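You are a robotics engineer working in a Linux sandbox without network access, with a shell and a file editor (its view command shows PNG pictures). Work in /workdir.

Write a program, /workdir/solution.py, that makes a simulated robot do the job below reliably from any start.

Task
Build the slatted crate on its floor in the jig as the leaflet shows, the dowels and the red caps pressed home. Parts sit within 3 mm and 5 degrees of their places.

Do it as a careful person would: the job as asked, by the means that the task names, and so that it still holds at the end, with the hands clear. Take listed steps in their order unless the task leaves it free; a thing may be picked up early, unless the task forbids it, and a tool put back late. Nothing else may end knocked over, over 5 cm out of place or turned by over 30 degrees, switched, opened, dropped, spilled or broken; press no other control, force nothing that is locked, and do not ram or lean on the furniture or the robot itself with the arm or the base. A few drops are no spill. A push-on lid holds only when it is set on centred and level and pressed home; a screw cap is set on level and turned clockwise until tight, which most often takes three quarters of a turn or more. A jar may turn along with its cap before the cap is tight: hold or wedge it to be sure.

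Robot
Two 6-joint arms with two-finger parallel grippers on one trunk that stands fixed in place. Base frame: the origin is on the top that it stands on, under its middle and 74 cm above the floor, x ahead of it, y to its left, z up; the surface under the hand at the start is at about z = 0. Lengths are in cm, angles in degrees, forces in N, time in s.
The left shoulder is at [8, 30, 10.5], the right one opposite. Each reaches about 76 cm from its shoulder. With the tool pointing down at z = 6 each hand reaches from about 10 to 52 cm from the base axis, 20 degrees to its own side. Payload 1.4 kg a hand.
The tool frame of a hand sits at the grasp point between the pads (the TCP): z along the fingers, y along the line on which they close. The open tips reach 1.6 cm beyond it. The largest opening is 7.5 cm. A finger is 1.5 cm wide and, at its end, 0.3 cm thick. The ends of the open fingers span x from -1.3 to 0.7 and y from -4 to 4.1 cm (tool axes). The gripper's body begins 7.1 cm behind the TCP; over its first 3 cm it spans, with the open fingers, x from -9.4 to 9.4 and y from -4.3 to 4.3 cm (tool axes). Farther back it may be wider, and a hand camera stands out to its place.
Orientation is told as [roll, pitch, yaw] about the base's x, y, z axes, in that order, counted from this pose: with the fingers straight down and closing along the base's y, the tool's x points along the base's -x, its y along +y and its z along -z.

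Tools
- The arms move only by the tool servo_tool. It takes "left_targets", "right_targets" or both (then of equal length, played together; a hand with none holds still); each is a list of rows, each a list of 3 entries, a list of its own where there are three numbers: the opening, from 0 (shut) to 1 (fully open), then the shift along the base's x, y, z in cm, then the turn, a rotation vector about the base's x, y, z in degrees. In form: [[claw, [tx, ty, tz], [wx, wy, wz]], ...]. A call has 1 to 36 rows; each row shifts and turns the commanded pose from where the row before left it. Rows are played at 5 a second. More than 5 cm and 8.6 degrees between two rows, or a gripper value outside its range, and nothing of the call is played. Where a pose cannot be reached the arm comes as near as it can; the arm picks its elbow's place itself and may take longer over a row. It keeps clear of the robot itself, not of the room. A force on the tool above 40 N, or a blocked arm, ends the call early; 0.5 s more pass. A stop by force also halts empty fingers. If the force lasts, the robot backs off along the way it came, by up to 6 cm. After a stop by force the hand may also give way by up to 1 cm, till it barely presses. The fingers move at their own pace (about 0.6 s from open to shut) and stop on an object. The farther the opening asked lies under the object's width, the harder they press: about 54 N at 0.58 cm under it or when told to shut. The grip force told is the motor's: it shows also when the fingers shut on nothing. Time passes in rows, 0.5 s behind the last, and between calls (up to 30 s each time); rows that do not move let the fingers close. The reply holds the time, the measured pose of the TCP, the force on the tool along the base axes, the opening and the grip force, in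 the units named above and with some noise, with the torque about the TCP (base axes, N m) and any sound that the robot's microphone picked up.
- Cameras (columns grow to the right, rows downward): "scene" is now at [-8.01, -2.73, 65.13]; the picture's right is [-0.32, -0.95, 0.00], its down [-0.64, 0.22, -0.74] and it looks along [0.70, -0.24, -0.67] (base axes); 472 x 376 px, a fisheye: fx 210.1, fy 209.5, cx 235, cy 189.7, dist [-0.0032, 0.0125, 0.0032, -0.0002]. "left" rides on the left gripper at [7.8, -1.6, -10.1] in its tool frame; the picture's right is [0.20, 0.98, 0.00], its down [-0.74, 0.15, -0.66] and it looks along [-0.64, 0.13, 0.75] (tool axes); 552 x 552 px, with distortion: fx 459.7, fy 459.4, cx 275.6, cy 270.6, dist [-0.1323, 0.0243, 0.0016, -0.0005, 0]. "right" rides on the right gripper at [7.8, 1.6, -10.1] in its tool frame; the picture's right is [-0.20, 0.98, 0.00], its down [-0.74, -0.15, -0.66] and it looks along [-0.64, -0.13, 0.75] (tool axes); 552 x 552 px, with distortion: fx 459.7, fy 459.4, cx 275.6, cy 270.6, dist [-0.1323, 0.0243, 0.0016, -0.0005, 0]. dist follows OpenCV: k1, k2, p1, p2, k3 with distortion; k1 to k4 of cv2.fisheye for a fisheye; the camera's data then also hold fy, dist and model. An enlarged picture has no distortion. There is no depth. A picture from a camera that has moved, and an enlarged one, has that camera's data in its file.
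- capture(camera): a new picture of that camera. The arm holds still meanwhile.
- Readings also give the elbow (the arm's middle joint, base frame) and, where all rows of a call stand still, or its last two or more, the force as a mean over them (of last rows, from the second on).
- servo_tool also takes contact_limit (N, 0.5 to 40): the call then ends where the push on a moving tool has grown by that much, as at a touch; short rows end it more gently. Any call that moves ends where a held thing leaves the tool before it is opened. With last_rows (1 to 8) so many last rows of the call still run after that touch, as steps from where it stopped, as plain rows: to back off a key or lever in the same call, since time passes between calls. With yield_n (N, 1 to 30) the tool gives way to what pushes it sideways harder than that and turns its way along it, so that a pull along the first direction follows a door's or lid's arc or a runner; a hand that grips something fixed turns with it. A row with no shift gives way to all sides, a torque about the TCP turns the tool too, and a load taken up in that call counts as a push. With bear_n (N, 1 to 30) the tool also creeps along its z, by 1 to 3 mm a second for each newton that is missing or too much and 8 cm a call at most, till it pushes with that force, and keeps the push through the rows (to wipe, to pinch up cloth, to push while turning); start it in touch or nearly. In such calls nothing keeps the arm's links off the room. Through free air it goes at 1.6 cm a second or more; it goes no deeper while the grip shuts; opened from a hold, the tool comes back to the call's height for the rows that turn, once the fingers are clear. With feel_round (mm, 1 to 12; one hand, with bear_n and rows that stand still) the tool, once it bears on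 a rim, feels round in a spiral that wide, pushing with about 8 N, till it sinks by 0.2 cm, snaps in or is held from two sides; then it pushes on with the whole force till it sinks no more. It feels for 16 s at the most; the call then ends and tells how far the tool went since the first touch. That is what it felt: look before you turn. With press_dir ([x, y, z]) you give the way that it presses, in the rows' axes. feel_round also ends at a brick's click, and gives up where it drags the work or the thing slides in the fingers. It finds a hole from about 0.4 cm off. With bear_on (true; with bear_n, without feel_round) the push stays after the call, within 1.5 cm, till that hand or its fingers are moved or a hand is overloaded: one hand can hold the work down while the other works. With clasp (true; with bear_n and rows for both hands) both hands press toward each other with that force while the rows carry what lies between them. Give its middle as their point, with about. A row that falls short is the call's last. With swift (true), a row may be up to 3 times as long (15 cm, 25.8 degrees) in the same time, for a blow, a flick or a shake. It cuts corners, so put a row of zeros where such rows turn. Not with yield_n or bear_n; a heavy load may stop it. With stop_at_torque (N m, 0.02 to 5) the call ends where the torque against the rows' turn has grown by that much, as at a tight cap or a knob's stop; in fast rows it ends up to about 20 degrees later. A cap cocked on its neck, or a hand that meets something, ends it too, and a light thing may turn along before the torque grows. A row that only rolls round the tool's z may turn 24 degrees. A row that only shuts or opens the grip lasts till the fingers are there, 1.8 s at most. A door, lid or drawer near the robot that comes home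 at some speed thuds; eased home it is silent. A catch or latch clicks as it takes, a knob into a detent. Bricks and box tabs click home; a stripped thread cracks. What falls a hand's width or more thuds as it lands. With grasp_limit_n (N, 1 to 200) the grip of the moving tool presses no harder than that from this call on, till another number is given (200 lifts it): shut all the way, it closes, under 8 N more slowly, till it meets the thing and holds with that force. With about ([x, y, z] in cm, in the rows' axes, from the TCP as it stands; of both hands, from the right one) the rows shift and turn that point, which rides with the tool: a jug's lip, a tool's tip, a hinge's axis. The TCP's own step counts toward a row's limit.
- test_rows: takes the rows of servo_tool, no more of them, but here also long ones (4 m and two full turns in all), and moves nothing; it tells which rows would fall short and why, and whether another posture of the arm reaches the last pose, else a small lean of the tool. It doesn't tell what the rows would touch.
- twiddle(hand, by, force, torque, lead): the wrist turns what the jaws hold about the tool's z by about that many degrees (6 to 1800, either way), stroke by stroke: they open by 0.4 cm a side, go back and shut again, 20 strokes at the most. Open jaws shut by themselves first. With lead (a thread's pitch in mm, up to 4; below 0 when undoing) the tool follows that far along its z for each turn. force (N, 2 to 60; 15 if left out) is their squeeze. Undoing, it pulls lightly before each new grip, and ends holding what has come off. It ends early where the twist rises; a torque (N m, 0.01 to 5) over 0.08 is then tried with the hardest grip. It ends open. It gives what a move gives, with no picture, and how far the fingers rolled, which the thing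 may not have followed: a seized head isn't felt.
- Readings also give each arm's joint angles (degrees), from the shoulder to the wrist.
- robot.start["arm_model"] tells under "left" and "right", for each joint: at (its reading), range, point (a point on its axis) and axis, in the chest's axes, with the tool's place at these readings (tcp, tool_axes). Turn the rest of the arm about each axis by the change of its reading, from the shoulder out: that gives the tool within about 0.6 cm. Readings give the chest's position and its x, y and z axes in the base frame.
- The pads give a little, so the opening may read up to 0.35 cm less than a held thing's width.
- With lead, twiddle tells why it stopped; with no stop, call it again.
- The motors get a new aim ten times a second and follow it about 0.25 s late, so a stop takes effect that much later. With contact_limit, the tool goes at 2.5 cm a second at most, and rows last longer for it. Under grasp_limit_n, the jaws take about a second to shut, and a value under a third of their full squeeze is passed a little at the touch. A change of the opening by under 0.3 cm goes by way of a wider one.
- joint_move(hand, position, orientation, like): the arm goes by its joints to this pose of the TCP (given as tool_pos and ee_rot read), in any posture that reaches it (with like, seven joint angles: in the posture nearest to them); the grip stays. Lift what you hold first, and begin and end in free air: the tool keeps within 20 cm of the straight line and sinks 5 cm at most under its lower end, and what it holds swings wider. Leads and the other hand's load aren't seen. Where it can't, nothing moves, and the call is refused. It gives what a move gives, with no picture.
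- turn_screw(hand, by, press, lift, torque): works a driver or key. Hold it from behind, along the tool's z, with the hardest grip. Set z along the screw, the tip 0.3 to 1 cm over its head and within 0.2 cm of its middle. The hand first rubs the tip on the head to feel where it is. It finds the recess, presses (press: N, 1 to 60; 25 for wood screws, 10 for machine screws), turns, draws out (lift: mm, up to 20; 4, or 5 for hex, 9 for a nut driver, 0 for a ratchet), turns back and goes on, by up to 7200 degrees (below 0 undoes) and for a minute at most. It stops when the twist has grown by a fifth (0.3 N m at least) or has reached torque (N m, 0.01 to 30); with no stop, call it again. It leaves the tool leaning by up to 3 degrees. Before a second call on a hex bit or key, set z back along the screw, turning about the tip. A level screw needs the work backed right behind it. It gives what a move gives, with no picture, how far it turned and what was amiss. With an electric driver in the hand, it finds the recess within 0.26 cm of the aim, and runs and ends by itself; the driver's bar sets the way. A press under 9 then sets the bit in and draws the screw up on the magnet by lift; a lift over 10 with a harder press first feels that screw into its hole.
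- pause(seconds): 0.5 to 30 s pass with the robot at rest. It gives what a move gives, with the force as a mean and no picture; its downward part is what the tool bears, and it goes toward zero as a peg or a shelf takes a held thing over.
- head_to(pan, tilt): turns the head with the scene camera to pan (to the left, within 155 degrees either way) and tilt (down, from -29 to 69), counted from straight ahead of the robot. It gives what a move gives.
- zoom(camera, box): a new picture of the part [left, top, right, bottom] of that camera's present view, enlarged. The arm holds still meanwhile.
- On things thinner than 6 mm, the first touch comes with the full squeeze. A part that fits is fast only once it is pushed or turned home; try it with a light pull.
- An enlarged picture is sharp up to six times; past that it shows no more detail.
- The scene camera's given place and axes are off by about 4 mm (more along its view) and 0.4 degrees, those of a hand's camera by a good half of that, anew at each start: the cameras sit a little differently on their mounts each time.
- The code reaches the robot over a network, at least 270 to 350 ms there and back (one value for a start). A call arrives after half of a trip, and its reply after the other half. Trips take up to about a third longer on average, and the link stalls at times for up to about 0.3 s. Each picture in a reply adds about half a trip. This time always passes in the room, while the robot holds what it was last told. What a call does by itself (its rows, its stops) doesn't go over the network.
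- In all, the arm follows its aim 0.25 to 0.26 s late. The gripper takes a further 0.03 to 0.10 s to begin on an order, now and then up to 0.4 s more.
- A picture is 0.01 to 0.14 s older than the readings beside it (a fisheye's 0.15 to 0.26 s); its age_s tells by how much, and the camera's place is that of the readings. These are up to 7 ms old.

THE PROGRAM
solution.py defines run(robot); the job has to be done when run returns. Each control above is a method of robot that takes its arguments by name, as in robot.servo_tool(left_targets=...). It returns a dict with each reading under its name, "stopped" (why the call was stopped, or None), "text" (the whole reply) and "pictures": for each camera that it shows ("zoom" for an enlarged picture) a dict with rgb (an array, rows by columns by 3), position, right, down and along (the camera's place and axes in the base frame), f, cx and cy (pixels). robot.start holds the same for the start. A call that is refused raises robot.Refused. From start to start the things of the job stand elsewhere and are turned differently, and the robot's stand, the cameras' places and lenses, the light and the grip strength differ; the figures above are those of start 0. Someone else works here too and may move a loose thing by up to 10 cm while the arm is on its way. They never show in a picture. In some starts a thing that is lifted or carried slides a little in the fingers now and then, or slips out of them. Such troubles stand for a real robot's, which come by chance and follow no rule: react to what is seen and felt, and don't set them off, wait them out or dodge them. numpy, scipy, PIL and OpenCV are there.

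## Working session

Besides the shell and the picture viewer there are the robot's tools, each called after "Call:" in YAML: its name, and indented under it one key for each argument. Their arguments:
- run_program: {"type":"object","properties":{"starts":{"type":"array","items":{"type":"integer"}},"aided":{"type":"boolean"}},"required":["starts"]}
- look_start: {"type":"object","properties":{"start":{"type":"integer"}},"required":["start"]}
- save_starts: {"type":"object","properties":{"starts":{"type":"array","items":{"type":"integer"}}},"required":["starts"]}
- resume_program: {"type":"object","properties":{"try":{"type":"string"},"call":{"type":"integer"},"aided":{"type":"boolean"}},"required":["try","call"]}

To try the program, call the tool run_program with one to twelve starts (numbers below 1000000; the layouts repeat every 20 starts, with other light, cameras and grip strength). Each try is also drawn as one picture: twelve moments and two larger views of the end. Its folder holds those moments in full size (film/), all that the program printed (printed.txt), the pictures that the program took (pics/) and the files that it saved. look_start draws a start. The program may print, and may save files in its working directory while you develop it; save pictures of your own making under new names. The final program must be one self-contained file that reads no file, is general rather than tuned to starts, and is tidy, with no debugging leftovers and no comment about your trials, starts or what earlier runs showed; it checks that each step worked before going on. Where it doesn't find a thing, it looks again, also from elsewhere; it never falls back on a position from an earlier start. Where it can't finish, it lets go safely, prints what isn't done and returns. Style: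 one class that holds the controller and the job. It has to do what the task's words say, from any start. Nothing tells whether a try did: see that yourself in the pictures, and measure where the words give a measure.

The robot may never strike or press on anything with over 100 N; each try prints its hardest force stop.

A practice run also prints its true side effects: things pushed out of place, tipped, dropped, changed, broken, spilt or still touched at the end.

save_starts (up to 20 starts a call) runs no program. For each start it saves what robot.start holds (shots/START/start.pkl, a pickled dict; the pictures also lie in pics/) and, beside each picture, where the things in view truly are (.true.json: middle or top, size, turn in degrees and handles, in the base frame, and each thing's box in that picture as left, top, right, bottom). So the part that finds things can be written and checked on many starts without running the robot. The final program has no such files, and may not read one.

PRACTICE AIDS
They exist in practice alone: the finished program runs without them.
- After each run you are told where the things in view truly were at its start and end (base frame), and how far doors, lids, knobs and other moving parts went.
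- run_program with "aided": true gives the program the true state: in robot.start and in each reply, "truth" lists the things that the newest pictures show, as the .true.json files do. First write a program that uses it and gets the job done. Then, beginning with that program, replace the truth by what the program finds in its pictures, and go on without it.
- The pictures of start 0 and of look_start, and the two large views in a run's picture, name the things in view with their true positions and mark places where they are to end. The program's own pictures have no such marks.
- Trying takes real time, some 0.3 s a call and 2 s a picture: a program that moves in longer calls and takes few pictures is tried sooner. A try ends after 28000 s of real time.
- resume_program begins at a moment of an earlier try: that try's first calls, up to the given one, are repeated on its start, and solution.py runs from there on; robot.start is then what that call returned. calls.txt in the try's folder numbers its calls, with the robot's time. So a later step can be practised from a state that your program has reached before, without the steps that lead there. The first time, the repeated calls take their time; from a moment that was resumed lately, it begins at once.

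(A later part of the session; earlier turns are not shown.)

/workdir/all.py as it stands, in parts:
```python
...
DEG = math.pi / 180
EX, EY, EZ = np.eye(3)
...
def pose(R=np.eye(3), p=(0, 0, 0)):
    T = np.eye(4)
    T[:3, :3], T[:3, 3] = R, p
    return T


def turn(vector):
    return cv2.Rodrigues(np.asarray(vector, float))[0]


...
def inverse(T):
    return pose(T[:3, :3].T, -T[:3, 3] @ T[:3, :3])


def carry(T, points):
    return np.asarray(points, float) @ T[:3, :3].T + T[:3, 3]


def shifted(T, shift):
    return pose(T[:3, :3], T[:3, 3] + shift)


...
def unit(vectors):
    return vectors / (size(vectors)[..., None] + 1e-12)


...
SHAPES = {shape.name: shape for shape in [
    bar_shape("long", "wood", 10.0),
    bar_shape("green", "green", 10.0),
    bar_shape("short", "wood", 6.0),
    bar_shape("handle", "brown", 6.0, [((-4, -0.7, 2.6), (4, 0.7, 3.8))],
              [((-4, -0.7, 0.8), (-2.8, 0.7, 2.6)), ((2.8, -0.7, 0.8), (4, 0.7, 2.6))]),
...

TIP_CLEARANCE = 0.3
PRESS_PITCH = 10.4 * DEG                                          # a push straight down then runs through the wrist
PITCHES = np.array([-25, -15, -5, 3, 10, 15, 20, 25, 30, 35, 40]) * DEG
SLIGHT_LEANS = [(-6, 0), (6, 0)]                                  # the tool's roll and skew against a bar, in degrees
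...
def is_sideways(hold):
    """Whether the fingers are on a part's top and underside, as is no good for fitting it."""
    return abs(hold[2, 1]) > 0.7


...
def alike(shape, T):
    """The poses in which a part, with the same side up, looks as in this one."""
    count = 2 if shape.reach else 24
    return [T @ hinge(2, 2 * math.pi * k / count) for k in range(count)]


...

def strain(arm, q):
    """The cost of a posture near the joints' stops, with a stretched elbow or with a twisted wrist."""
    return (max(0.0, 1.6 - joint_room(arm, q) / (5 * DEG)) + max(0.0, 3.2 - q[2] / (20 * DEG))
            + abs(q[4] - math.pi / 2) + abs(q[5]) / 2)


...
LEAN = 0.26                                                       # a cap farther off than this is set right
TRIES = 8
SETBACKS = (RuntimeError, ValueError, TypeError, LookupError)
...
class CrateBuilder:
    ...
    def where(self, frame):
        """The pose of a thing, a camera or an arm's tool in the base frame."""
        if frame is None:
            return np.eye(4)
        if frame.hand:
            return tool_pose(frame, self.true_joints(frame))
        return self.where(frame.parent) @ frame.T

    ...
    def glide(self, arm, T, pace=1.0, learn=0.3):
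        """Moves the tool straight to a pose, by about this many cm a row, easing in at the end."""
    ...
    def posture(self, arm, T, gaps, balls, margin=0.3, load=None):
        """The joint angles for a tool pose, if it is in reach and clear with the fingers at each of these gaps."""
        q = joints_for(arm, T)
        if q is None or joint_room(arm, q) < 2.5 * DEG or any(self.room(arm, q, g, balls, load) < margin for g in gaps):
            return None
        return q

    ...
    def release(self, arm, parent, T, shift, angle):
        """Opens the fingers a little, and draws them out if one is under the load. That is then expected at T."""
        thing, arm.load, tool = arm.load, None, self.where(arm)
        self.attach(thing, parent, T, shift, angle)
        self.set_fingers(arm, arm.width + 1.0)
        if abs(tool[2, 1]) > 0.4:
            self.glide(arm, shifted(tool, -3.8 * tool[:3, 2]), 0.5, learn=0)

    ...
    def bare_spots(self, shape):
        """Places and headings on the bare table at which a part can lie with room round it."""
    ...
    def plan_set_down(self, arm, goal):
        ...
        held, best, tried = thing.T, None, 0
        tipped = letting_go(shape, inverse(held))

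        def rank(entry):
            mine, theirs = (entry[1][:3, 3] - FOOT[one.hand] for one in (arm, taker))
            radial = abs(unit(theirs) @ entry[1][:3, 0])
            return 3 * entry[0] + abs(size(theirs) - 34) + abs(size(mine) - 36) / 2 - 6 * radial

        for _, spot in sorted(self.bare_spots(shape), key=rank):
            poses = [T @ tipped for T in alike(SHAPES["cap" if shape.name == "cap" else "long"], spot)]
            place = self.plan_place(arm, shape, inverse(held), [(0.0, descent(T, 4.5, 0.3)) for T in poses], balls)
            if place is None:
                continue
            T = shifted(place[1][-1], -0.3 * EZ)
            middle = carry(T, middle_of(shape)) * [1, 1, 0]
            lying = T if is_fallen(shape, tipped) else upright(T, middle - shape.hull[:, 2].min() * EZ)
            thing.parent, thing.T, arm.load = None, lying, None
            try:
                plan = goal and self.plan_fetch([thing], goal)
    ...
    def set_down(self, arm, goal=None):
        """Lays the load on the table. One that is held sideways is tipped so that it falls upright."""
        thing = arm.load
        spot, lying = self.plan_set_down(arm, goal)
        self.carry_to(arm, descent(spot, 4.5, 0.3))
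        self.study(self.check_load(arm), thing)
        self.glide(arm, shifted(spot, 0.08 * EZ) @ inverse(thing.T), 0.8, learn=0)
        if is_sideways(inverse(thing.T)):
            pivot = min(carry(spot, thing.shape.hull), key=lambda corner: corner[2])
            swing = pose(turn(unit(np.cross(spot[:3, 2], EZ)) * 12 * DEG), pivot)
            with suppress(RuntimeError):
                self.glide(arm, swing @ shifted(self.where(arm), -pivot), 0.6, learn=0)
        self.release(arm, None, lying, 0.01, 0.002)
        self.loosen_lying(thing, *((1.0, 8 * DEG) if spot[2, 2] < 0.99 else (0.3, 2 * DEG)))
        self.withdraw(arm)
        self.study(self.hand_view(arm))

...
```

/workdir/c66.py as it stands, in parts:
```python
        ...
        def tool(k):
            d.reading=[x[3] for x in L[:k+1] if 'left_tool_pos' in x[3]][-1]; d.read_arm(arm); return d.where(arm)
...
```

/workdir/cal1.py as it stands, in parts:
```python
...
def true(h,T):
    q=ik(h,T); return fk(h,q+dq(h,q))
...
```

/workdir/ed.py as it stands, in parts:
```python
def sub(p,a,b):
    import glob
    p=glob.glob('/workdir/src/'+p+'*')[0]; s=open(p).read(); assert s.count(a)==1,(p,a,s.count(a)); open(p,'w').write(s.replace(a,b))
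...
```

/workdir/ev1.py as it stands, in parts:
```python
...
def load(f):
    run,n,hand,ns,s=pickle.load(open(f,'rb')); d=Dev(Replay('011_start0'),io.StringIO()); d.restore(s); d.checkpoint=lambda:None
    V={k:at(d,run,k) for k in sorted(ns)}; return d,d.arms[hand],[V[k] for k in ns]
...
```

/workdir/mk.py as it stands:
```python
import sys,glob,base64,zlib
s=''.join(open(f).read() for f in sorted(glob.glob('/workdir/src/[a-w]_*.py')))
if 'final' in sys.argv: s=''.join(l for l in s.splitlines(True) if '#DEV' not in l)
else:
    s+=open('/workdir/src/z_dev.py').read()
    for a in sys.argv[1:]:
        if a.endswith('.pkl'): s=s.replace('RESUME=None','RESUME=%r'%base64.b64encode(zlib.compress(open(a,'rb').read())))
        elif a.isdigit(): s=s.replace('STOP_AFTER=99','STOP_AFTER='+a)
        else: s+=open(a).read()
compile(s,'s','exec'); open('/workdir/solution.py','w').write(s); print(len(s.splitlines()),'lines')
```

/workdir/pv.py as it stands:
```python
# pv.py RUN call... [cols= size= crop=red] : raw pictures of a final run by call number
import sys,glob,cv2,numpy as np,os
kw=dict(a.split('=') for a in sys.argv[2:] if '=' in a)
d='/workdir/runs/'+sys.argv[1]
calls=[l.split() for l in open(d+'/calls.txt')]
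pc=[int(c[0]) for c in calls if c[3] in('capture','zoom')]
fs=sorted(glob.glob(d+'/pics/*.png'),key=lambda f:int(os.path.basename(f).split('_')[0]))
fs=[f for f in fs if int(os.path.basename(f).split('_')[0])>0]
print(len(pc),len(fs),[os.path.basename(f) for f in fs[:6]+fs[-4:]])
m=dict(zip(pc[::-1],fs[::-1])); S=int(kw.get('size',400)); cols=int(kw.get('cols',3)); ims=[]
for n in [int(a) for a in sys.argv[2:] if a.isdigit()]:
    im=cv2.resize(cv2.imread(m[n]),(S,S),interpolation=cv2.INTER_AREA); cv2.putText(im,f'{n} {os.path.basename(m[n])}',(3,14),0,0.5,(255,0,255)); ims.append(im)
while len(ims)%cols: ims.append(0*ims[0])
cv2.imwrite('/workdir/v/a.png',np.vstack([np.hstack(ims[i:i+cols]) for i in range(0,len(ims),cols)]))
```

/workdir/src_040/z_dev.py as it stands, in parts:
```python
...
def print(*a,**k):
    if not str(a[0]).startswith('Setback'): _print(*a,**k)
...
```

```bash
cd /workdir && cat ed.py && cat > p90.py <<'E'
from ed import *
sub('e_','''def strain(arm, q):''','''def righted(shape, T, angle):
    """The pose of a tipped part that is swung this far toward upright about its lowest corner."""
    pivot = min(carry(T, shape.hull), key=lambda corner: corner[2])
    return pose(turn(unit(np.cross(T[:3, 2], EZ)) * angle), pivot) @ shifted(T, -pivot)


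def strain(arm, q):''')
sub('e_','''TIP_CLEARANCE = 0.3
''','''TIP_CLEARANCE = 0.3
LAST_SWING, DRAWN_OUT = 12 * DEG, pose(p=-3.8 * EZ)               # how a part that is held sideways is let go
''')
sub('n_','''            pivot = min(carry(spot, thing.shape.hull), key=lambda corner: corner[2])
            swing = pose(turn(unit(np.cross(spot[:3, 2], EZ)) * 12 * DEG), pivot)
            with suppress(RuntimeError):
                self.glide(arm, swing @ shifted(self.where(arm), -pivot), 0.6, learn=0)
''','''            self.glide(arm, righted(thing.shape, self.where(thing), LAST_SWING) @ inverse(thing.T), 0.6, learn=0)
''')
sub('n_','''shifted(tool, -3.8 * tool[:3, 2])''','''tool @ DRAWN_OUT''')
sub('n_','''        for _, spot in sorted(self.bare_spots(shape), key=rank):
            poses = [T @ tipped for T in alike(SHAPES["cap" if shape.name == "cap" else "long"], spot)]
''','''        def has_leeway(T):
            ends = (righted(shape, T, share * LAST_SWING) @ inverse(held) @ DRAWN_OUT for share in (0, 1, 1.6))
            return not is_sideways(inverse(held)) or all(self.posture(arm, U, [], None) is not None for U in ends)

        for _, spot in sorted(self.bare_spots(shape), key=rank):
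            poses = filter(has_leeway, alike(SHAPES["cap" if shape.name == "cap" else "long"], spot) @ tipped)
''')
sub('k_','TRIES = 8','TRIES = 16')
E
python p90.py; cat src/m_look.py
```

```text
def sub(p,a,b):
    import glob
    p=glob.glob('/workdir/src/'+p+'*')[0]; s=open(p).read(); assert s.count(a)==1,(p,a,s.count(a)); open(p,'w').write(s.replace(a,b))
def put(p,name,text):
    """replace a function or method by name"""
    import glob,re
    p=glob.glob('/workdir/src/'+p+'*')[0]; L=open(p).read().split('\n')
    i=[k for k,l in enumerate(L) if re.match(r'(    )?def '+name+r'\(',l)]; assert len(i)==1,(name,i); i=i[0]
    ind=len(L[i])-len(L[i].lstrip()); j=i+1
    while j<len(L) and (not L[j].strip() or len(L[j])-len(L[j].lstrip())>ind): j+=1
    k=j
    while not L[k-1].strip(): k-=1
    L[i:(k if text else j)]=text.strip('\n').split('\n') if text else []
    open(p,'w').write('\n'.join(L))
    # ------------------------------------------------------------ looking

    def adopt(self, picture, camera):
        view = make_view(picture)
        view.camera = camera
        if camera is self.head.camera:
            self.head.T = view.told
        else:
            arm = camera.parent
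            self.note_joints(arm, joints_for(arm.told, view.told @ inverse(CAMERA_MOUNT[arm.hand])))
        view.T, view.screen = self.where(camera), self.robot_screen(camera)
        view.fits = []  #DEV
        return view

    def hand_view(self, arm):
        return self.adopt(self.ask("capture", camera=arm.hand)["pictures"][arm.hand], arm.camera)

    def turn_head(self, pan, tilt):
        self.ask("head_to", pan=float(np.clip(pan / DEG, -100, 100)), tilt=float(np.clip(tilt / DEG, 30, 66)))
        self.head.wide_view = make_view(self.ask("capture", camera="scene")["pictures"]["scene"])

    def zoom(self, direction, half):
        """An enlarged picture of the scene camera: this many pixels each way round a direction."""
        wide = self.head.wide_view
        centre = pixels(wide, direction @ wide.told[:3, :3])
        centre = np.clip(centre, half, np.array(wide.rgb.shape[1::-1]) - half)
        reply = self.ask("zoom", camera="scene", box=[int(edge) for edge in np.r_[centre - half, centre + half]])
        return self.adopt(reply["pictures"]["zoom"], self.head.camera)

    def scene_view(self, point, radius):
        """An enlarged picture of what lies within a radius of a point."""
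        line = point - self.head.wide_view.told[:3, 3]
        if unit(line) @ self.head.wide_view.told[:3, 2] < math.cos(25 * DEG):
            self.turn_head(heading(line), math.asin(-unit(line)[2]))
            line = point - self.head.wide_view.told[:3, 3]
        return self.zoom(line, int(np.clip(self.head.wide_view.focal[0] * radius / size(line), 40, 90)))

    def study(self, view, *done):
        """Corrects the model by all other things in a picture, and notes loose ones that aren't in their place."""
        for thing in self.things:
            if not any(thing is other for other in done):
                seen = self.sight(view, thing, 0.35)
                if seen is not None and thing.parent is None and not thing.fitted:
                    thing.sightings += bool(seen)
                    thing.missed = 0 if seen else thing.missed + 1
                    if thing.missed == 2:
                        self.loosen_lying(thing, 0.4, 2 * DEG)
        view.T = self.where(view.camera)
        return view

    def viewpoint(self, arm, points, distances, elevations, crosswise=None):
        """Joint angles from which a hand's camera has a good view of some points, best across a given heading."""
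        hand, other, target = arm.hand, self.arms[OTHER[arm.hand]], points.mean(0)
        links = body_poses(other, self.true_joints(other))
        balls = np.r_[self.obstacles(), arm_balls(other, links) + [0, 0, 0, 3]]
        if other.load:
            balls = np.r_[balls, carry_balls(self.where(other.load), other.load.shape.balls) + [0, 0, 0, 3]]
        screen = np.concatenate([arm_solid(links), placed(gripper(other.hand, round(other.gap, 1)).solid, links[6])])
        now, options = self.true_joints(arm), []
        mounts = [hinge(2, k * 30 * DEG) @ hinge(0, -11 * DEG) @ inverse(CAMERA_MOUNT[hand]) for k in range(12)]
        for azimuth, elevation in itertools.product(np.arange(24) * 15 * DEG, np.array(elevations) * DEG):
            frame = hinge(2, azimuth, target) @ hinge(1, math.pi / 2 + elevation)
            for distance, mount in itertools.product(distances, mounts):
                options.append(joints_for(arm, shifted(frame, -distance * frame[:3, 2]) @ mount))
        options = [now] + [q for q in options if q is not None and joint_room(arm, q) > 4 * DEG and q[1] > -40 * DEG
                           and abs(q[4] - math.pi / 2) < 55 * DEG and q[1:4].sum() > 115 * DEG]

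        def first_cost(q):
            line = target - carry(tool_pose(arm, q), CAMERA_MOUNT[hand][:3, 3])
            along = 0 if crosswise is None else abs(math.cos(heading(line) - crosswise))
            return size(line) / 25 + along + min(size((q - now) * JOINT_REACH) / 4, 0.4) + size(q - now) / 10

        best, least = None, np.inf
        for cost, q in sorted(((first_cost(q), q) for q in options), key=lambda entry: entry[0]):
            if cost >= least:
                break
            tool = tool_pose(arm, q)
            camera = tool @ CAMERA_MOUNT[hand]
            rays = carry(inverse(camera), points)
            own = np.r_[placed(gripper(hand, FULL_GAP).solid[:-2], tool), arm_solid(body_poses(arm, q))[:2]]
            shown = np.abs(rays[:, :2]).max(1) < 0.58 * rays[:, 2]
            shown &= ~hidden(np.r_[screen, own], camera[:3, 3], points, 0.3)
            cost += 3 * (1 - shown.mean())
            if shown.mean() > 0.4 and cost < least and self.room(arm, q, FULL_GAP, balls) > 2:
                best, least = q, cost
        return best

    def post(self, arm, points, distances=(22, 30, 40), elevations=(35, 50, 65), crosswise=None):
        """Takes an empty hand to where its camera sees the points. False if there is no such place."""
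        q = self.viewpoint(arm, points, distances, elevations, crosswise)
        stations = None if q is None else self.route(arm, q, FULL_GAP, 1.6, 25)
        if stations is not None and (size(q - stations[0]) > 1e-6 or arm.opening < FULL_GAP):
            self.go_along(arm, stations, FULL_GAP)
        return stations is not None

    # ------------------------------------------------------------ finding the parts

    def loose(self, kind):
        return [thing for thing in self.things if thing.shape.name == kind and not thing.fitted]

    def wanting(self):
        """The kinds of which fewer are known than the crate takes."""
        known, needed = [thing.shape.name for thing in self.things], [place.kind for place in leaflet()]
        return {kind for kind in needed if known.count(kind) < needed.count(kind)}

    def sweep(self, side):
        """Enlarged pictures of the table to the left (1), ahead (0) or to the right (-1)."""
        self.turn_head(55 * side * DEG, 52 * DEG)
        tiles = [(45 * side, 40), (75 * side, 40), (40 * side, 64), (80 * side, 62)]
        tiles = tiles if side else [(-15, 40), (15, 40), (0, 64)]
        return [self.zoom((hinge(2, pan * DEG) @ hinge(1, tilt * DEG))[:3, 0], 55) for pan, tilt in tiles]

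    def survey(self):
        """Finds the floor, the rack and the loose parts, and calibrates cameras and arms on them."""
        for hand, arm in self.arms.items():
            self.sight_fingers(self.hand_view(arm), arm)
            T = self.where(arm)
            self.glide(arm, aimed(T[:3, 3] + 11 * EZ, heading(T[:3, 3] - FOOT[hand]), 30 * DEG), 1.5, learn=0)
            self.persist(self.park, arm)
        views = [view for side in (0, 1, -1) for view in self.sweep(side)]
        self.head.camera.table = table_tint(views)
        self.find_floor(views)
        for view in views:
            self.take_stock(view)
        for hand, arm in self.arms.items():
            self.persist(self.travel, arm, TURNED_IN)
            for view in self.sweep(SIDE[hand]):
                self.take_stock(view)
            self.persist(self.calibrate, arm)
            self.persist(self.park, arm)
        self.persist(self.find_rack)
        self.persist(self.search, [])
        self.chart_surroundings()
        self.album, self.chart = [], None

    def find_floor(self, views):
        """Enters the crate's floor, and places the scene camera by seeing it with the head turned either way."""
        for y in (0, 25, -25, 50, -50):
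            chart = new_chart()
            for view in views:
                add_to_chart(chart, view)
            T = chart_floor(chart)
            if T is not None:
                self.floor = self.new_thing("floor", T, (1.5, 1.5, 0.02), (0.002, 0.002, 2 * DEG))
                if self.sight(self.scene_view(T[:3, 3], 20), self.floor, 0.5):
                    break
                self.forget(self.floor)
            views = [self.scene_view(np.array([35, y, FLOOR_TOP]), 30)]
        else:
            raise RuntimeError("the crate's floor is nowhere to be seen")
        self.floor.fitted = True
        centre = self.floor.T[:3, 3]
        for aside in (-45 * DEG, 45 * DEG):
            self.turn_head(heading(centre + 13 * EX) + aside, 55 * DEG)
            self.study(self.zoom(centre - self.head.wide_view.told[:3, 3], 55))

    def calibrate(self, arm):
        """Looks at the table from postures that differ in every joint, then at the floor if that showed too little."""
        views = []

        def look():
            views.append(self.hand_view(arm))
            self.sight_fingers(views[-1], arm)
            arm.camera.table = table_tint(views)
            if self.register(views[-1]) or sum(view.camera is arm.camera for view in self.album) > 1:
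                self.take_stock(views[-1])

        for swing, out, height, yaw, pitch in CALIBRATION_POSES:
            swing, yaw = -SIDE[arm.hand] * DEG * np.array([swing, swing + yaw])
            T = aimed(carry(hinge(2, swing, FOOT[arm.hand]), (out, 0, height)), yaw, pitch * DEG)
            self.travel(arm, within_stops(arm, joints_for(arm, T), 7 * DEG))
            look()
        for crosswise in np.array([90, 0, 45, 135]) * DEG:
            if sum(view.camera is arm.camera for view in self.album) > 2:
                return
            if self.post(arm, self.on_floor(SOCKETS), crosswise=crosswise):
                look()
        raise RuntimeError(f"the {arm.hand} hand's camera doesn't show the parts")

    def take_stock(self, view):
        """Studies a picture, keeps it, and enters the wanted parts that it shows in place of any that it belies."""
        self.album.append(self.study(view))
        for thing in [thing for thing in self.things if thing.missed > thing.sightings]:
            self.forget(thing)
        if self.wanting() - {"dowel"}:
            add_to_chart(self.chart, view, [self.solids(0.0)])
            camera = view.T
            for kind, T in chart_bars(self.chart, self.wanting()) + chart_caps(self.chart):
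                self.try_part(view, kind, T, camera)

    def try_part(self, view, kind, T, camera):
        """Enters a wanted part that seems to lie at T to a camera at that pose, if its outline fits there."""
        if kind in self.wanting() and clearance(self.solids(0.0), carry_balls(T, SHAPES[kind].balls)) > -0.9:
            thing = self.new_thing(kind, T, 0, 0)
            self.loosen(thing, (3, 3, 0.01), (0.001, 0.001, 10 * DEG), axes=T[:3, :3].T)
            self.pin(thing, view.camera, inverse(camera) @ T, 0.4, 2.5 * DEG)
            if not self.sight(view, thing, 0.57 if len(self.album) < 40 else 0.5):
                self.forget(thing)

    def find_rack(self):
        """Enters the dowels, once a hand sees all four from the side where the pictures suggest a row of rods."""
        chart = new_chart()
        for view in self.album:
            add_rods(chart, view)
        for attempt in range(6):
            T = chart_rack(chart)
            if T is None:
                break
            feet = carry(T, np.outer(RACK_HOLES, EX) + RACK_FOOT * EZ)
            arm = self.nearest_arms(T[:3, 3])[attempt % 3 // 2]
            self.park(self.arms[OTHER[arm.hand]])
            if not self.post(arm, np.r_[feet + 4 * EZ, feet + 13 * EZ], (28, 36), (25, 35, 45),
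                             heading(T[:3, 0]) + attempt * (-1) ** attempt * 15 * DEG):
                continue
            view = self.hand_view(arm)
            self.take_stock(view)
            add_rods(chart, view)
            rack = self.new_frame(None, chart_rack(chart), (0.7, 0.7, 0.02), (0, 0, 5 * DEG))
            dowels = [self.new_thing("dowel", pose(p=(x, 0, RACK_FOOT)), (0.05, 0.05, 0), (0.02, 0.02, 0), rack)
                      for x in RACK_HOLES]
            if sum(bool(self.sight(view, dowel, 0.45)) for dowel in dowels) > 2:
                self.study(self.scene_view(T[:3, 3] + 7 * EZ, 16))
                self.add_fixture(rack.T, [RACK_BOX])
                return
            for frame in (*reversed(dowels), rack):
                self.forget(frame)
        raise RuntimeError("the dowels are nowhere to be seen")

    def add_fixture(self, T, boxes):
        self.fixtures += [placed(block(*box), T) for box in boxes]
        self.furniture = np.concatenate([self.furniture] + [carry_balls(T, box_balls(*box)) for box in boxes])

    def nearest_arms(self, point):
        return sorted(self.arms.values(), key=lambda arm: size(point - FOOT[arm.hand]))

    def search(self, looked):
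        """Looks with the hands for what is still wanted: at stray holes and where no picture has shown the table."""
        chart, charted, centre = new_chart(), 0, self.floor.T[:3, 3]
        spots = lattice((-4, -80, 1), (64, 80, 1), 4)
        for _ in range(5):
            if not self.wanting():
                return
            for view in self.album[charted:]:
                add_to_chart(chart, view, [self.solids(0.2)])
            charted = len(self.album)
            around = spots[:, None] + lattice((-4, -4, 0), (4, 4, 0), 2)
            tints = read_chart(chart.tint, around)
            known = KDTree(self.obstacles()[:-len(self.clutter), :2]).query(around[..., :2])[0] < 2.5
            worth = 6 * np.clip(read_chart(cv2.dilate(chart.holes, disc(3)), spots) - 0.72, 0, 1)
            worth += (np.isnan(tints[..., 0]) & ~known).mean(1) - size(spots - centre) / 60
            worth -= sum(2.4 * (size(spots - spot) < 10) for spot in (*looked[-3:], *FOOT.values(), centre))
            worth -= sum(0.6 * (size(spots - spot) < 10) for spot in looked)
            looked.append(spots[worth.argmax()])
            for arm in self.nearest_arms(looked[-1]):
                self.park(self.arms[OTHER[arm.hand]])
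                area = looked[-1] + lattice((-12, -12, 0), (12, 12, 0), 4)
                if self.post(arm, area, (30, 37, 45), (45, 60, 75), crosswise=len(looked)):
                    self.take_stock(self.hand_view(arm))
                    break
        if self.wanting():
            raise RuntimeError("parts are missing: " + ", ".join(sorted(self.wanting())))

    def chart_surroundings(self):
        """Notes what else stands on the table, and where there is bare table to put a part down."""
        self.add_fixture(self.floor.T, JIG_BOXES)
        chart = new_chart()
        for view in sorted(self.album, key=lambda view: view.camera is self.head.camera):
            add_to_chart(chart, view, [self.solids(0.3)])
        balls = chart_clutter(chart)
        parts = np.concatenate([carry(self.where(thing), thing.shape.balls[:, :3]) for thing in self.things])
        near = KDTree(np.r_[parts[:, :2], self.furniture[:, :2]])
        self.clutter = np.r_[balls[(near.query(balls[:, :2])[0] > 2.3) & (balls[:, 0] > -6)],
                             chart_backdrop(chart, self.floor.T[0, 3] + 15)]
        spots = lattice((-10, -90, 0), (66, 90, 0), 1.0)
        tints = read_chart(chart.barest, spots)
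        bare = has_colour(tints, "table") | (near.query(spots[:, :2])[0] < 3.5)
        bare |= np.isnan(tints[:, 0]) & (elbow_room(spots) < 10) & (spots[:, 0] > -6)
        self.unsafe = spots[~ndimage.binary_closing(bare.reshape(-1, 181), iterations=2).ravel()]
```

```bash
cd /workdir && for d in runs/*_start*6; do n=${d##*start}; if [ $((n%20)) = 6 ]; then echo $d $(cat $d/printed.txt $d/log.txt 2>/dev/null | grep -c "missing"); fi; done; grep -l "parts are missing" runs/*/printed.txt runs/*/log.txt; ls shots/6/pics; python - <<'E'
import json,glob
for f in glob.glob('/workdir/shots/6/pics/*.true.json'):
    J=json.load(open(f)); J=J if isinstance(J,list) else J.get('things',J)
    for t in J:
        if 'slat' in t['name'] or 'handle' in t['name'] or 'jig' in t['name'] or 'rack' in t['name']: print(f[-20:-10],t['name'],t.get('centre'),t.get('turn'))
E
grep -n "capture" runs/040_start1006/calls.txt | awk '{printf "%s ",$1}' | cut -d' ' -f20-70 | sed 's/[0-9]*://g'
```

```text
runs/012_start6 0
runs/013_start6 0
runs/018_start206 0
runs/022_start306 0
runs/027_start506 3
runs/030_start606 0
runs/034_start706 1
runs/036_start806 0
runs/040_start1006 4
runs/011_start2/printed.txt
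runs/012_start107/printed.txt
runs/012_start11/printed.txt
runs/012_start113/printed.txt
runs/012_start115/printed.txt
runs/012_start12/printed.txt
runs/012_start3/printed.txt
runs/040_start1006/printed.txt
runs/011_start2/log.txt
runs/012_start107/log.txt
runs/012_start11/log.txt
runs/012_start113/log.txt
runs/012_start115/log.txt
runs/012_start12/log.txt
runs/012_start3/log.txt
runs/027_start506/log.txt
runs/034_start706/log.txt
runs/034_start707/log.txt
runs/036_start816/log.txt
000_left.json
000_left.png
000_left.true.json
000_right.json
000_right.png
000_right.true.json
000_scene.json
000_scene.png
000_scene.true.json
/000_scene long drilled slat [13.4, 50.9, 0.8] None
/000_scene long drilled slat [39.2, 48.8, 0.8] None
/000_scene short drilled slat [28.9, -6.9, 0.8] None
/000_scene short drilled slat [54.6, 12.9, 0.8] None
/000_scene green slat [23.4, 50.9, 0.8] None
/000_scene green slat [44.9, 47.2, 0.8] None
/000_scene short drilled slat [64.1, -3.9, 0.8] None
/000_scene short drilled slat [38.1, -6.1, 0.8] None
/000_scene long drilled slat [50.5, 43.5, 0.8] None
/000_scene long drilled slat [33.0, 51.9, 0.8] None
/000_scene crate handle [15.8, 1.6, 2.3] None
/000_scene crate handle [55.4, -19.8, 2.3] None
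/000_right long drilled slat [13.4, 50.9, 0.8] None
/000_right long drilled slat [39.2, 48.8, 0.8] None
/000_right short drilled slat [28.9, -6.9, 0.8] None
/000_right short drilled slat [54.6, 12.9, 0.8] None
/000_right green slat [23.4, 50.9, 0.8] None
/000_right green slat [44.9, 47.2, 0.8] None
/000_right short drilled slat [64.1, -3.9, 0.8] None
/000_right short drilled slat [38.1, -6.1, 0.8] None
/000_right long drilled slat [50.5, 43.5, 0.8] None
/000_right long drilled slat [33.0, 51.9, 0.8] None
/000_right crate handle [15.8, 1.6, 2.3] None
/000_right crate handle [55.4, -19.8, 2.3] None
s/000_left long drilled slat [13.4, 50.9, 0.8] None
s/000_left long drilled slat [39.2, 48.8, 0.8] None
s/000_left short drilled slat [28.9, -6.9, 0.8] None
s/000_left short drilled slat [54.6, 12.9, 0.8] None
s/000_left green slat [23.4, 50.9, 0.8] None
s/000_left green slat [44.9, 47.2, 0.8] None
s/000_left short drilled slat [64.1, -3.9, 0.8] None
s/000_left short drilled slat [38.1, -6.1, 0.8] None
s/000_left long drilled slat [50.5, 43.5, 0.8] None
s/000_left long drilled slat [33.0, 51.9, 0.8] None
s/000_left crate handle [15.8, 1.6, 2.3] None
s/000_left crate handle [55.4, -19.8, 2.3] None
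69 71 73 76 80 81 84 86 88 90 92 94 96 98 100 102 104 109 111 114 116 118 120 123 127 129 131 135 140 142 148 153 155 157 159 168 170 175 176 179 180 183 184 185 195 196 198 200 210 211 217
```

```bash
cd /workdir && python pv.py 040_start1006 84 86 88 90 92 94 96 98 100 102 104 109 111 114 116 118 120 123 127 129 131 135 140 142 size=250 cols=6; grep -n "missing" -B12 -A10 runs/027_start506/log.txt | cut -c1-130 | tail -32
```

```text
491 491 ['001_left.png', '005_right.png', '010_scene.png', '011_zoom.png', '012_zoom.png', '013_zoom.png', '1229_left.png', '1231_left.png', '1234_right.png', '1235_zoom.png']
32-71     v 71 r h3:63 | 
33-73     v 73 r  | 
34-76     v 76 r f0:60 s1:74 s2:77 h3:73 c4:81 s5:77 s7:64 l9:74 g10:67 l11:57 l12:72 | 
35-77     v 77 s s1:78 h3:67 s7:81 d16:65 d17:65 d18:62 d19:56 | d16[-1,-1,0] d17[-1,-1,0] d18[-1,-1,0] d19[-1,-1,0]
36-80     v 80 l g10:81 l11:81 l12:80 g13:79 | d16[-1,-1,0] d17[-1,-1,0] d18[-1,-1,0] d19[-1,-1,0]
37-84     v 84 r g13:79 c14:82 c15:85 | d16[-1,-1,0] d17[-1,-1,0] d18[-1,-1,0] d19[-1,-1,0]
38-88     v 88 l f0:90 l11:83 g13:77 c14:66 c15:81 | d16[-1,-1,0] d17[-1,-1,0] d18[-1,-1,0] d19[-1,-1,0]
39-90     v 90 l h6:82 s7:76 c8:61 d19:71 | d16[-1,-2,0] d17[-1,-1,0] d18[-1,-1,0] d19[-1,-1,0]
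40-92     v 92 l f0:90 l9:85 g10:77 l11:82 | d16[-1,-2,0] d17[-1,-1,0] d18[-1,-1,0] d19[-1,-1,0]
41:92 SETBACK parts are missing: long @ search
42-94     v 94 l f0:72 s1:81 h6:83 c14:83 | d16[-1,-2,0] d17[-1,-1,0] d18[-1,-1,0] d19[-1,-1,0]
43-96     v 96 l f0:76 s1:84 s2:82 c4:85 s5:82 l9:80 g10:74 g13:56 | d16[-1,-2,0] d17[-1,-1,0] d18[-1,-1,0] d19[-1,-1,0]
44-98     v 98 l f0:71 s5:80 l9:80 g10:78 l11:81 g13:81 | d16[-1,-2,0] d17[-1,-1,0] d18[-1,-1,0] d19[-1,-1,0]
45-101     v 101 r  | d16[-1,-2,0] d17[-1,-1,0] d18[-1,-1,0] d19[-1,-1,0]
46-104     v 104 r f0:49 h6:75 c8:36X44 l12:59 g13:55 c14:62 c15:0X23 | d16[-1,-2,0] d17[-1,-1,0] d18[-1,-1,0] d19[-1,-1,0]
47:104 SETBACK parts are missing: long @ search
48-109     v 109 r f0:67 h6:72 c8:84 l9:80 g10:73 l12:59 g13:75 c14:83 c15:82 | d16[-1,-1,0] d17[-1,-1,0] d18[-1,-1,0] d19[-1,-1,0
49-113     v 113 l f0:78 s1:82 s2:81 h3:79 c4:77 s5:82 h6:52 s7:84 d16:78 d17:76 d18:80 d19:82 | d16[-1,-1,0] d17[-1,-1,0] d18[-1,
50-115     v 115 l f0:80 s2:77 s5:82 l9:83 g10:79 l11:84 l12:84 g13:76 c15:80 | d16[-1,-1,0] d17[-1,-1,0] d18[-1,-1,0] d19[-1,-1,0
51-117     v 117 l f0:81 s1:89 s2:83 h3:76 c4:76 s5:82 l9:81 | d16[-1,-1,0] d17[-1,-1,0] d18[-1,-1,0] d19[-1,-1,0]
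52-119     v 119 l f0:73 s1:81 s2:79 h3:69 c4:83 h6:79 s7:84 c8:75 c14:86 d16:84 | d16[-1,-1,0] d17[-1,-1,0] d18[-1,-1,0] d19[-1,-
53:119 SETBACK parts are missing: long @ search
54-121     v 121 l f0:82 s2:82 h3:78 c4:75 s5:88 d16:81 | d16[-1,-1,0] d17[-1,-1,0] d18[-1,-1,0] d19[-1,-1,0]
55-124     v 124 l f0:89 l11:82 l12:81 g13:74 c15:87 | d16[-1,-1,0] d17[-1,-1,0] d18[-1,-1,0] d19[-1,-1,0]
56-124 rake 60 t 332.1
57-124 pick left long [13.5 50.8  0.8] cost 4.5 gap 4.4 at [1.9 0.  1.2] pitch/roll [3. 0.] q [-73.   4. 124.  49.  91.  12.]
58-126     v 126 l g13:78 | d16[-1,-1,0] d17[-1,-1,0] d18[-1,-1,0] d19[-1,-1,0]
59-128     v 128 l  | d16[-1,-1,0] d17[-1,-1,0] d18[-1,-1,0] d19[-1,-1,0]
60-132   rake 3.715352874351065 [15.6 33.1  0. ] [20.1 42.3  3.2] [25.7 36.7  3.2] [7.  7.  1.7]
61-134     v 134 l l20:68 l9:76 g10:64 l11:74 l12:75 g13:72 | d16[-1,-1,0] d17[-1,-1,0] d18[-1,-1,0] d19[-1,-1,0] l20[0,-2,-1]
62-137     v 137 s f0:70 l9:84 g10:80 l11:80 l12:79 c14:78 | d16[-1,-2,0] d17[-1,-2,0] d18[-1,-2,0] d19[-1,-1,0] l20[0,-2,-1]
63-140 set_down left
```

View /workdir/v/a.png

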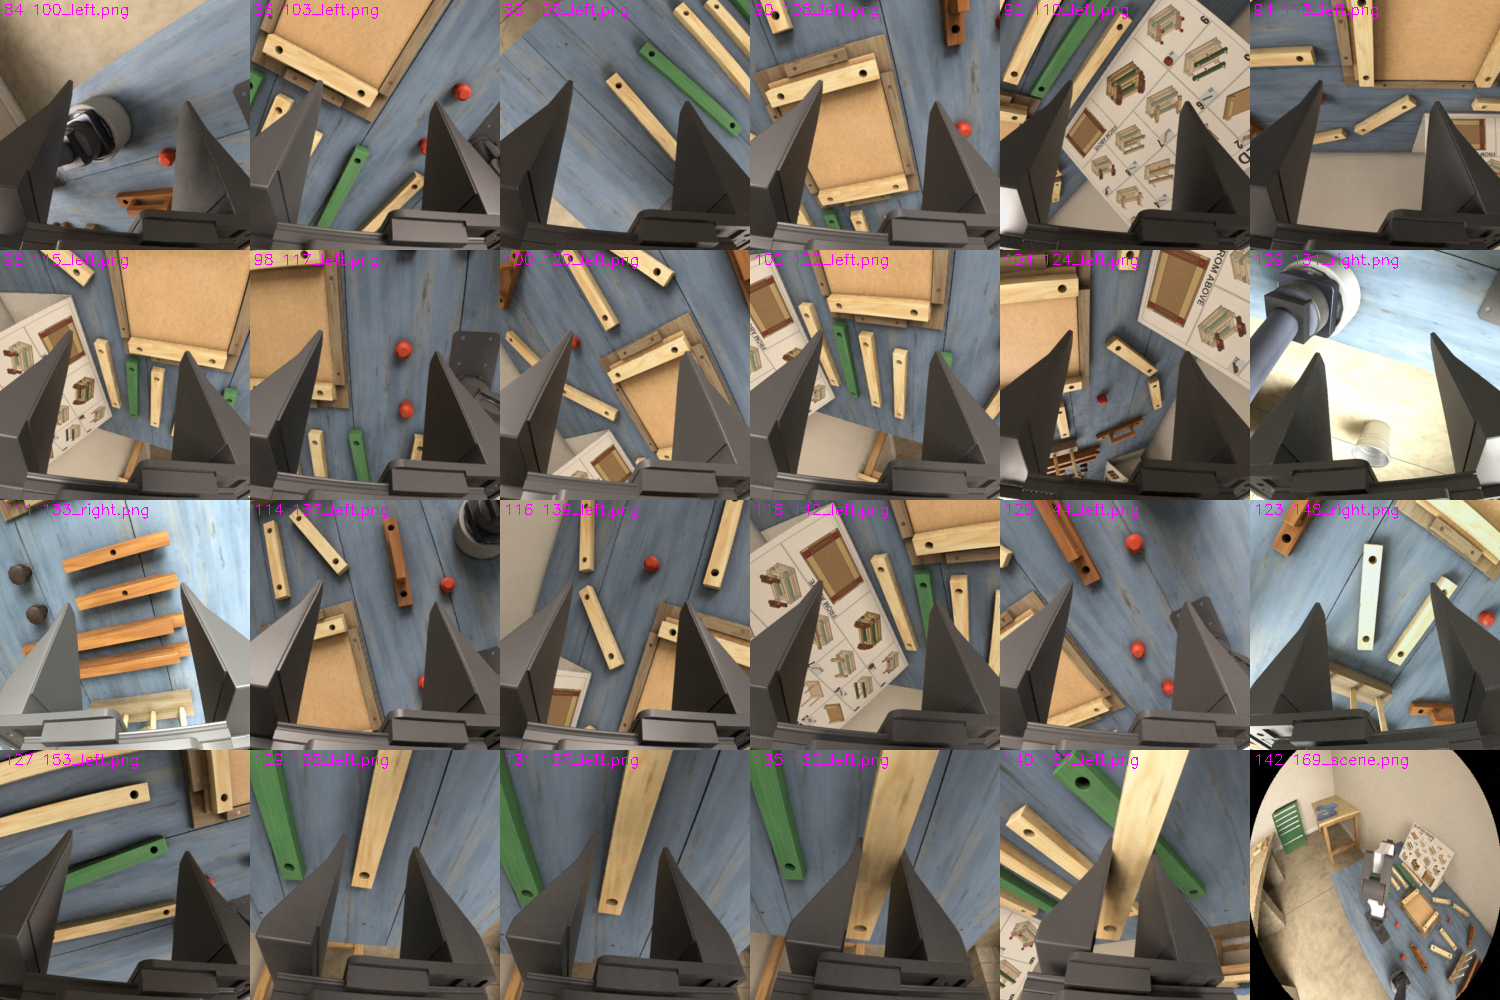

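```bash
cd /workdir && sed -e "s/for kind,angle,drop in .*/for kind,angle,drop in (('handle',58,2.2),('handle',58,2.2),('handle',58,2.2),('short',66,2.5)):/" -e "/self.persist(self.rake_out)/d" e12.py > e14.py && python mk.py e14.py
```

```text
2942 lines
```

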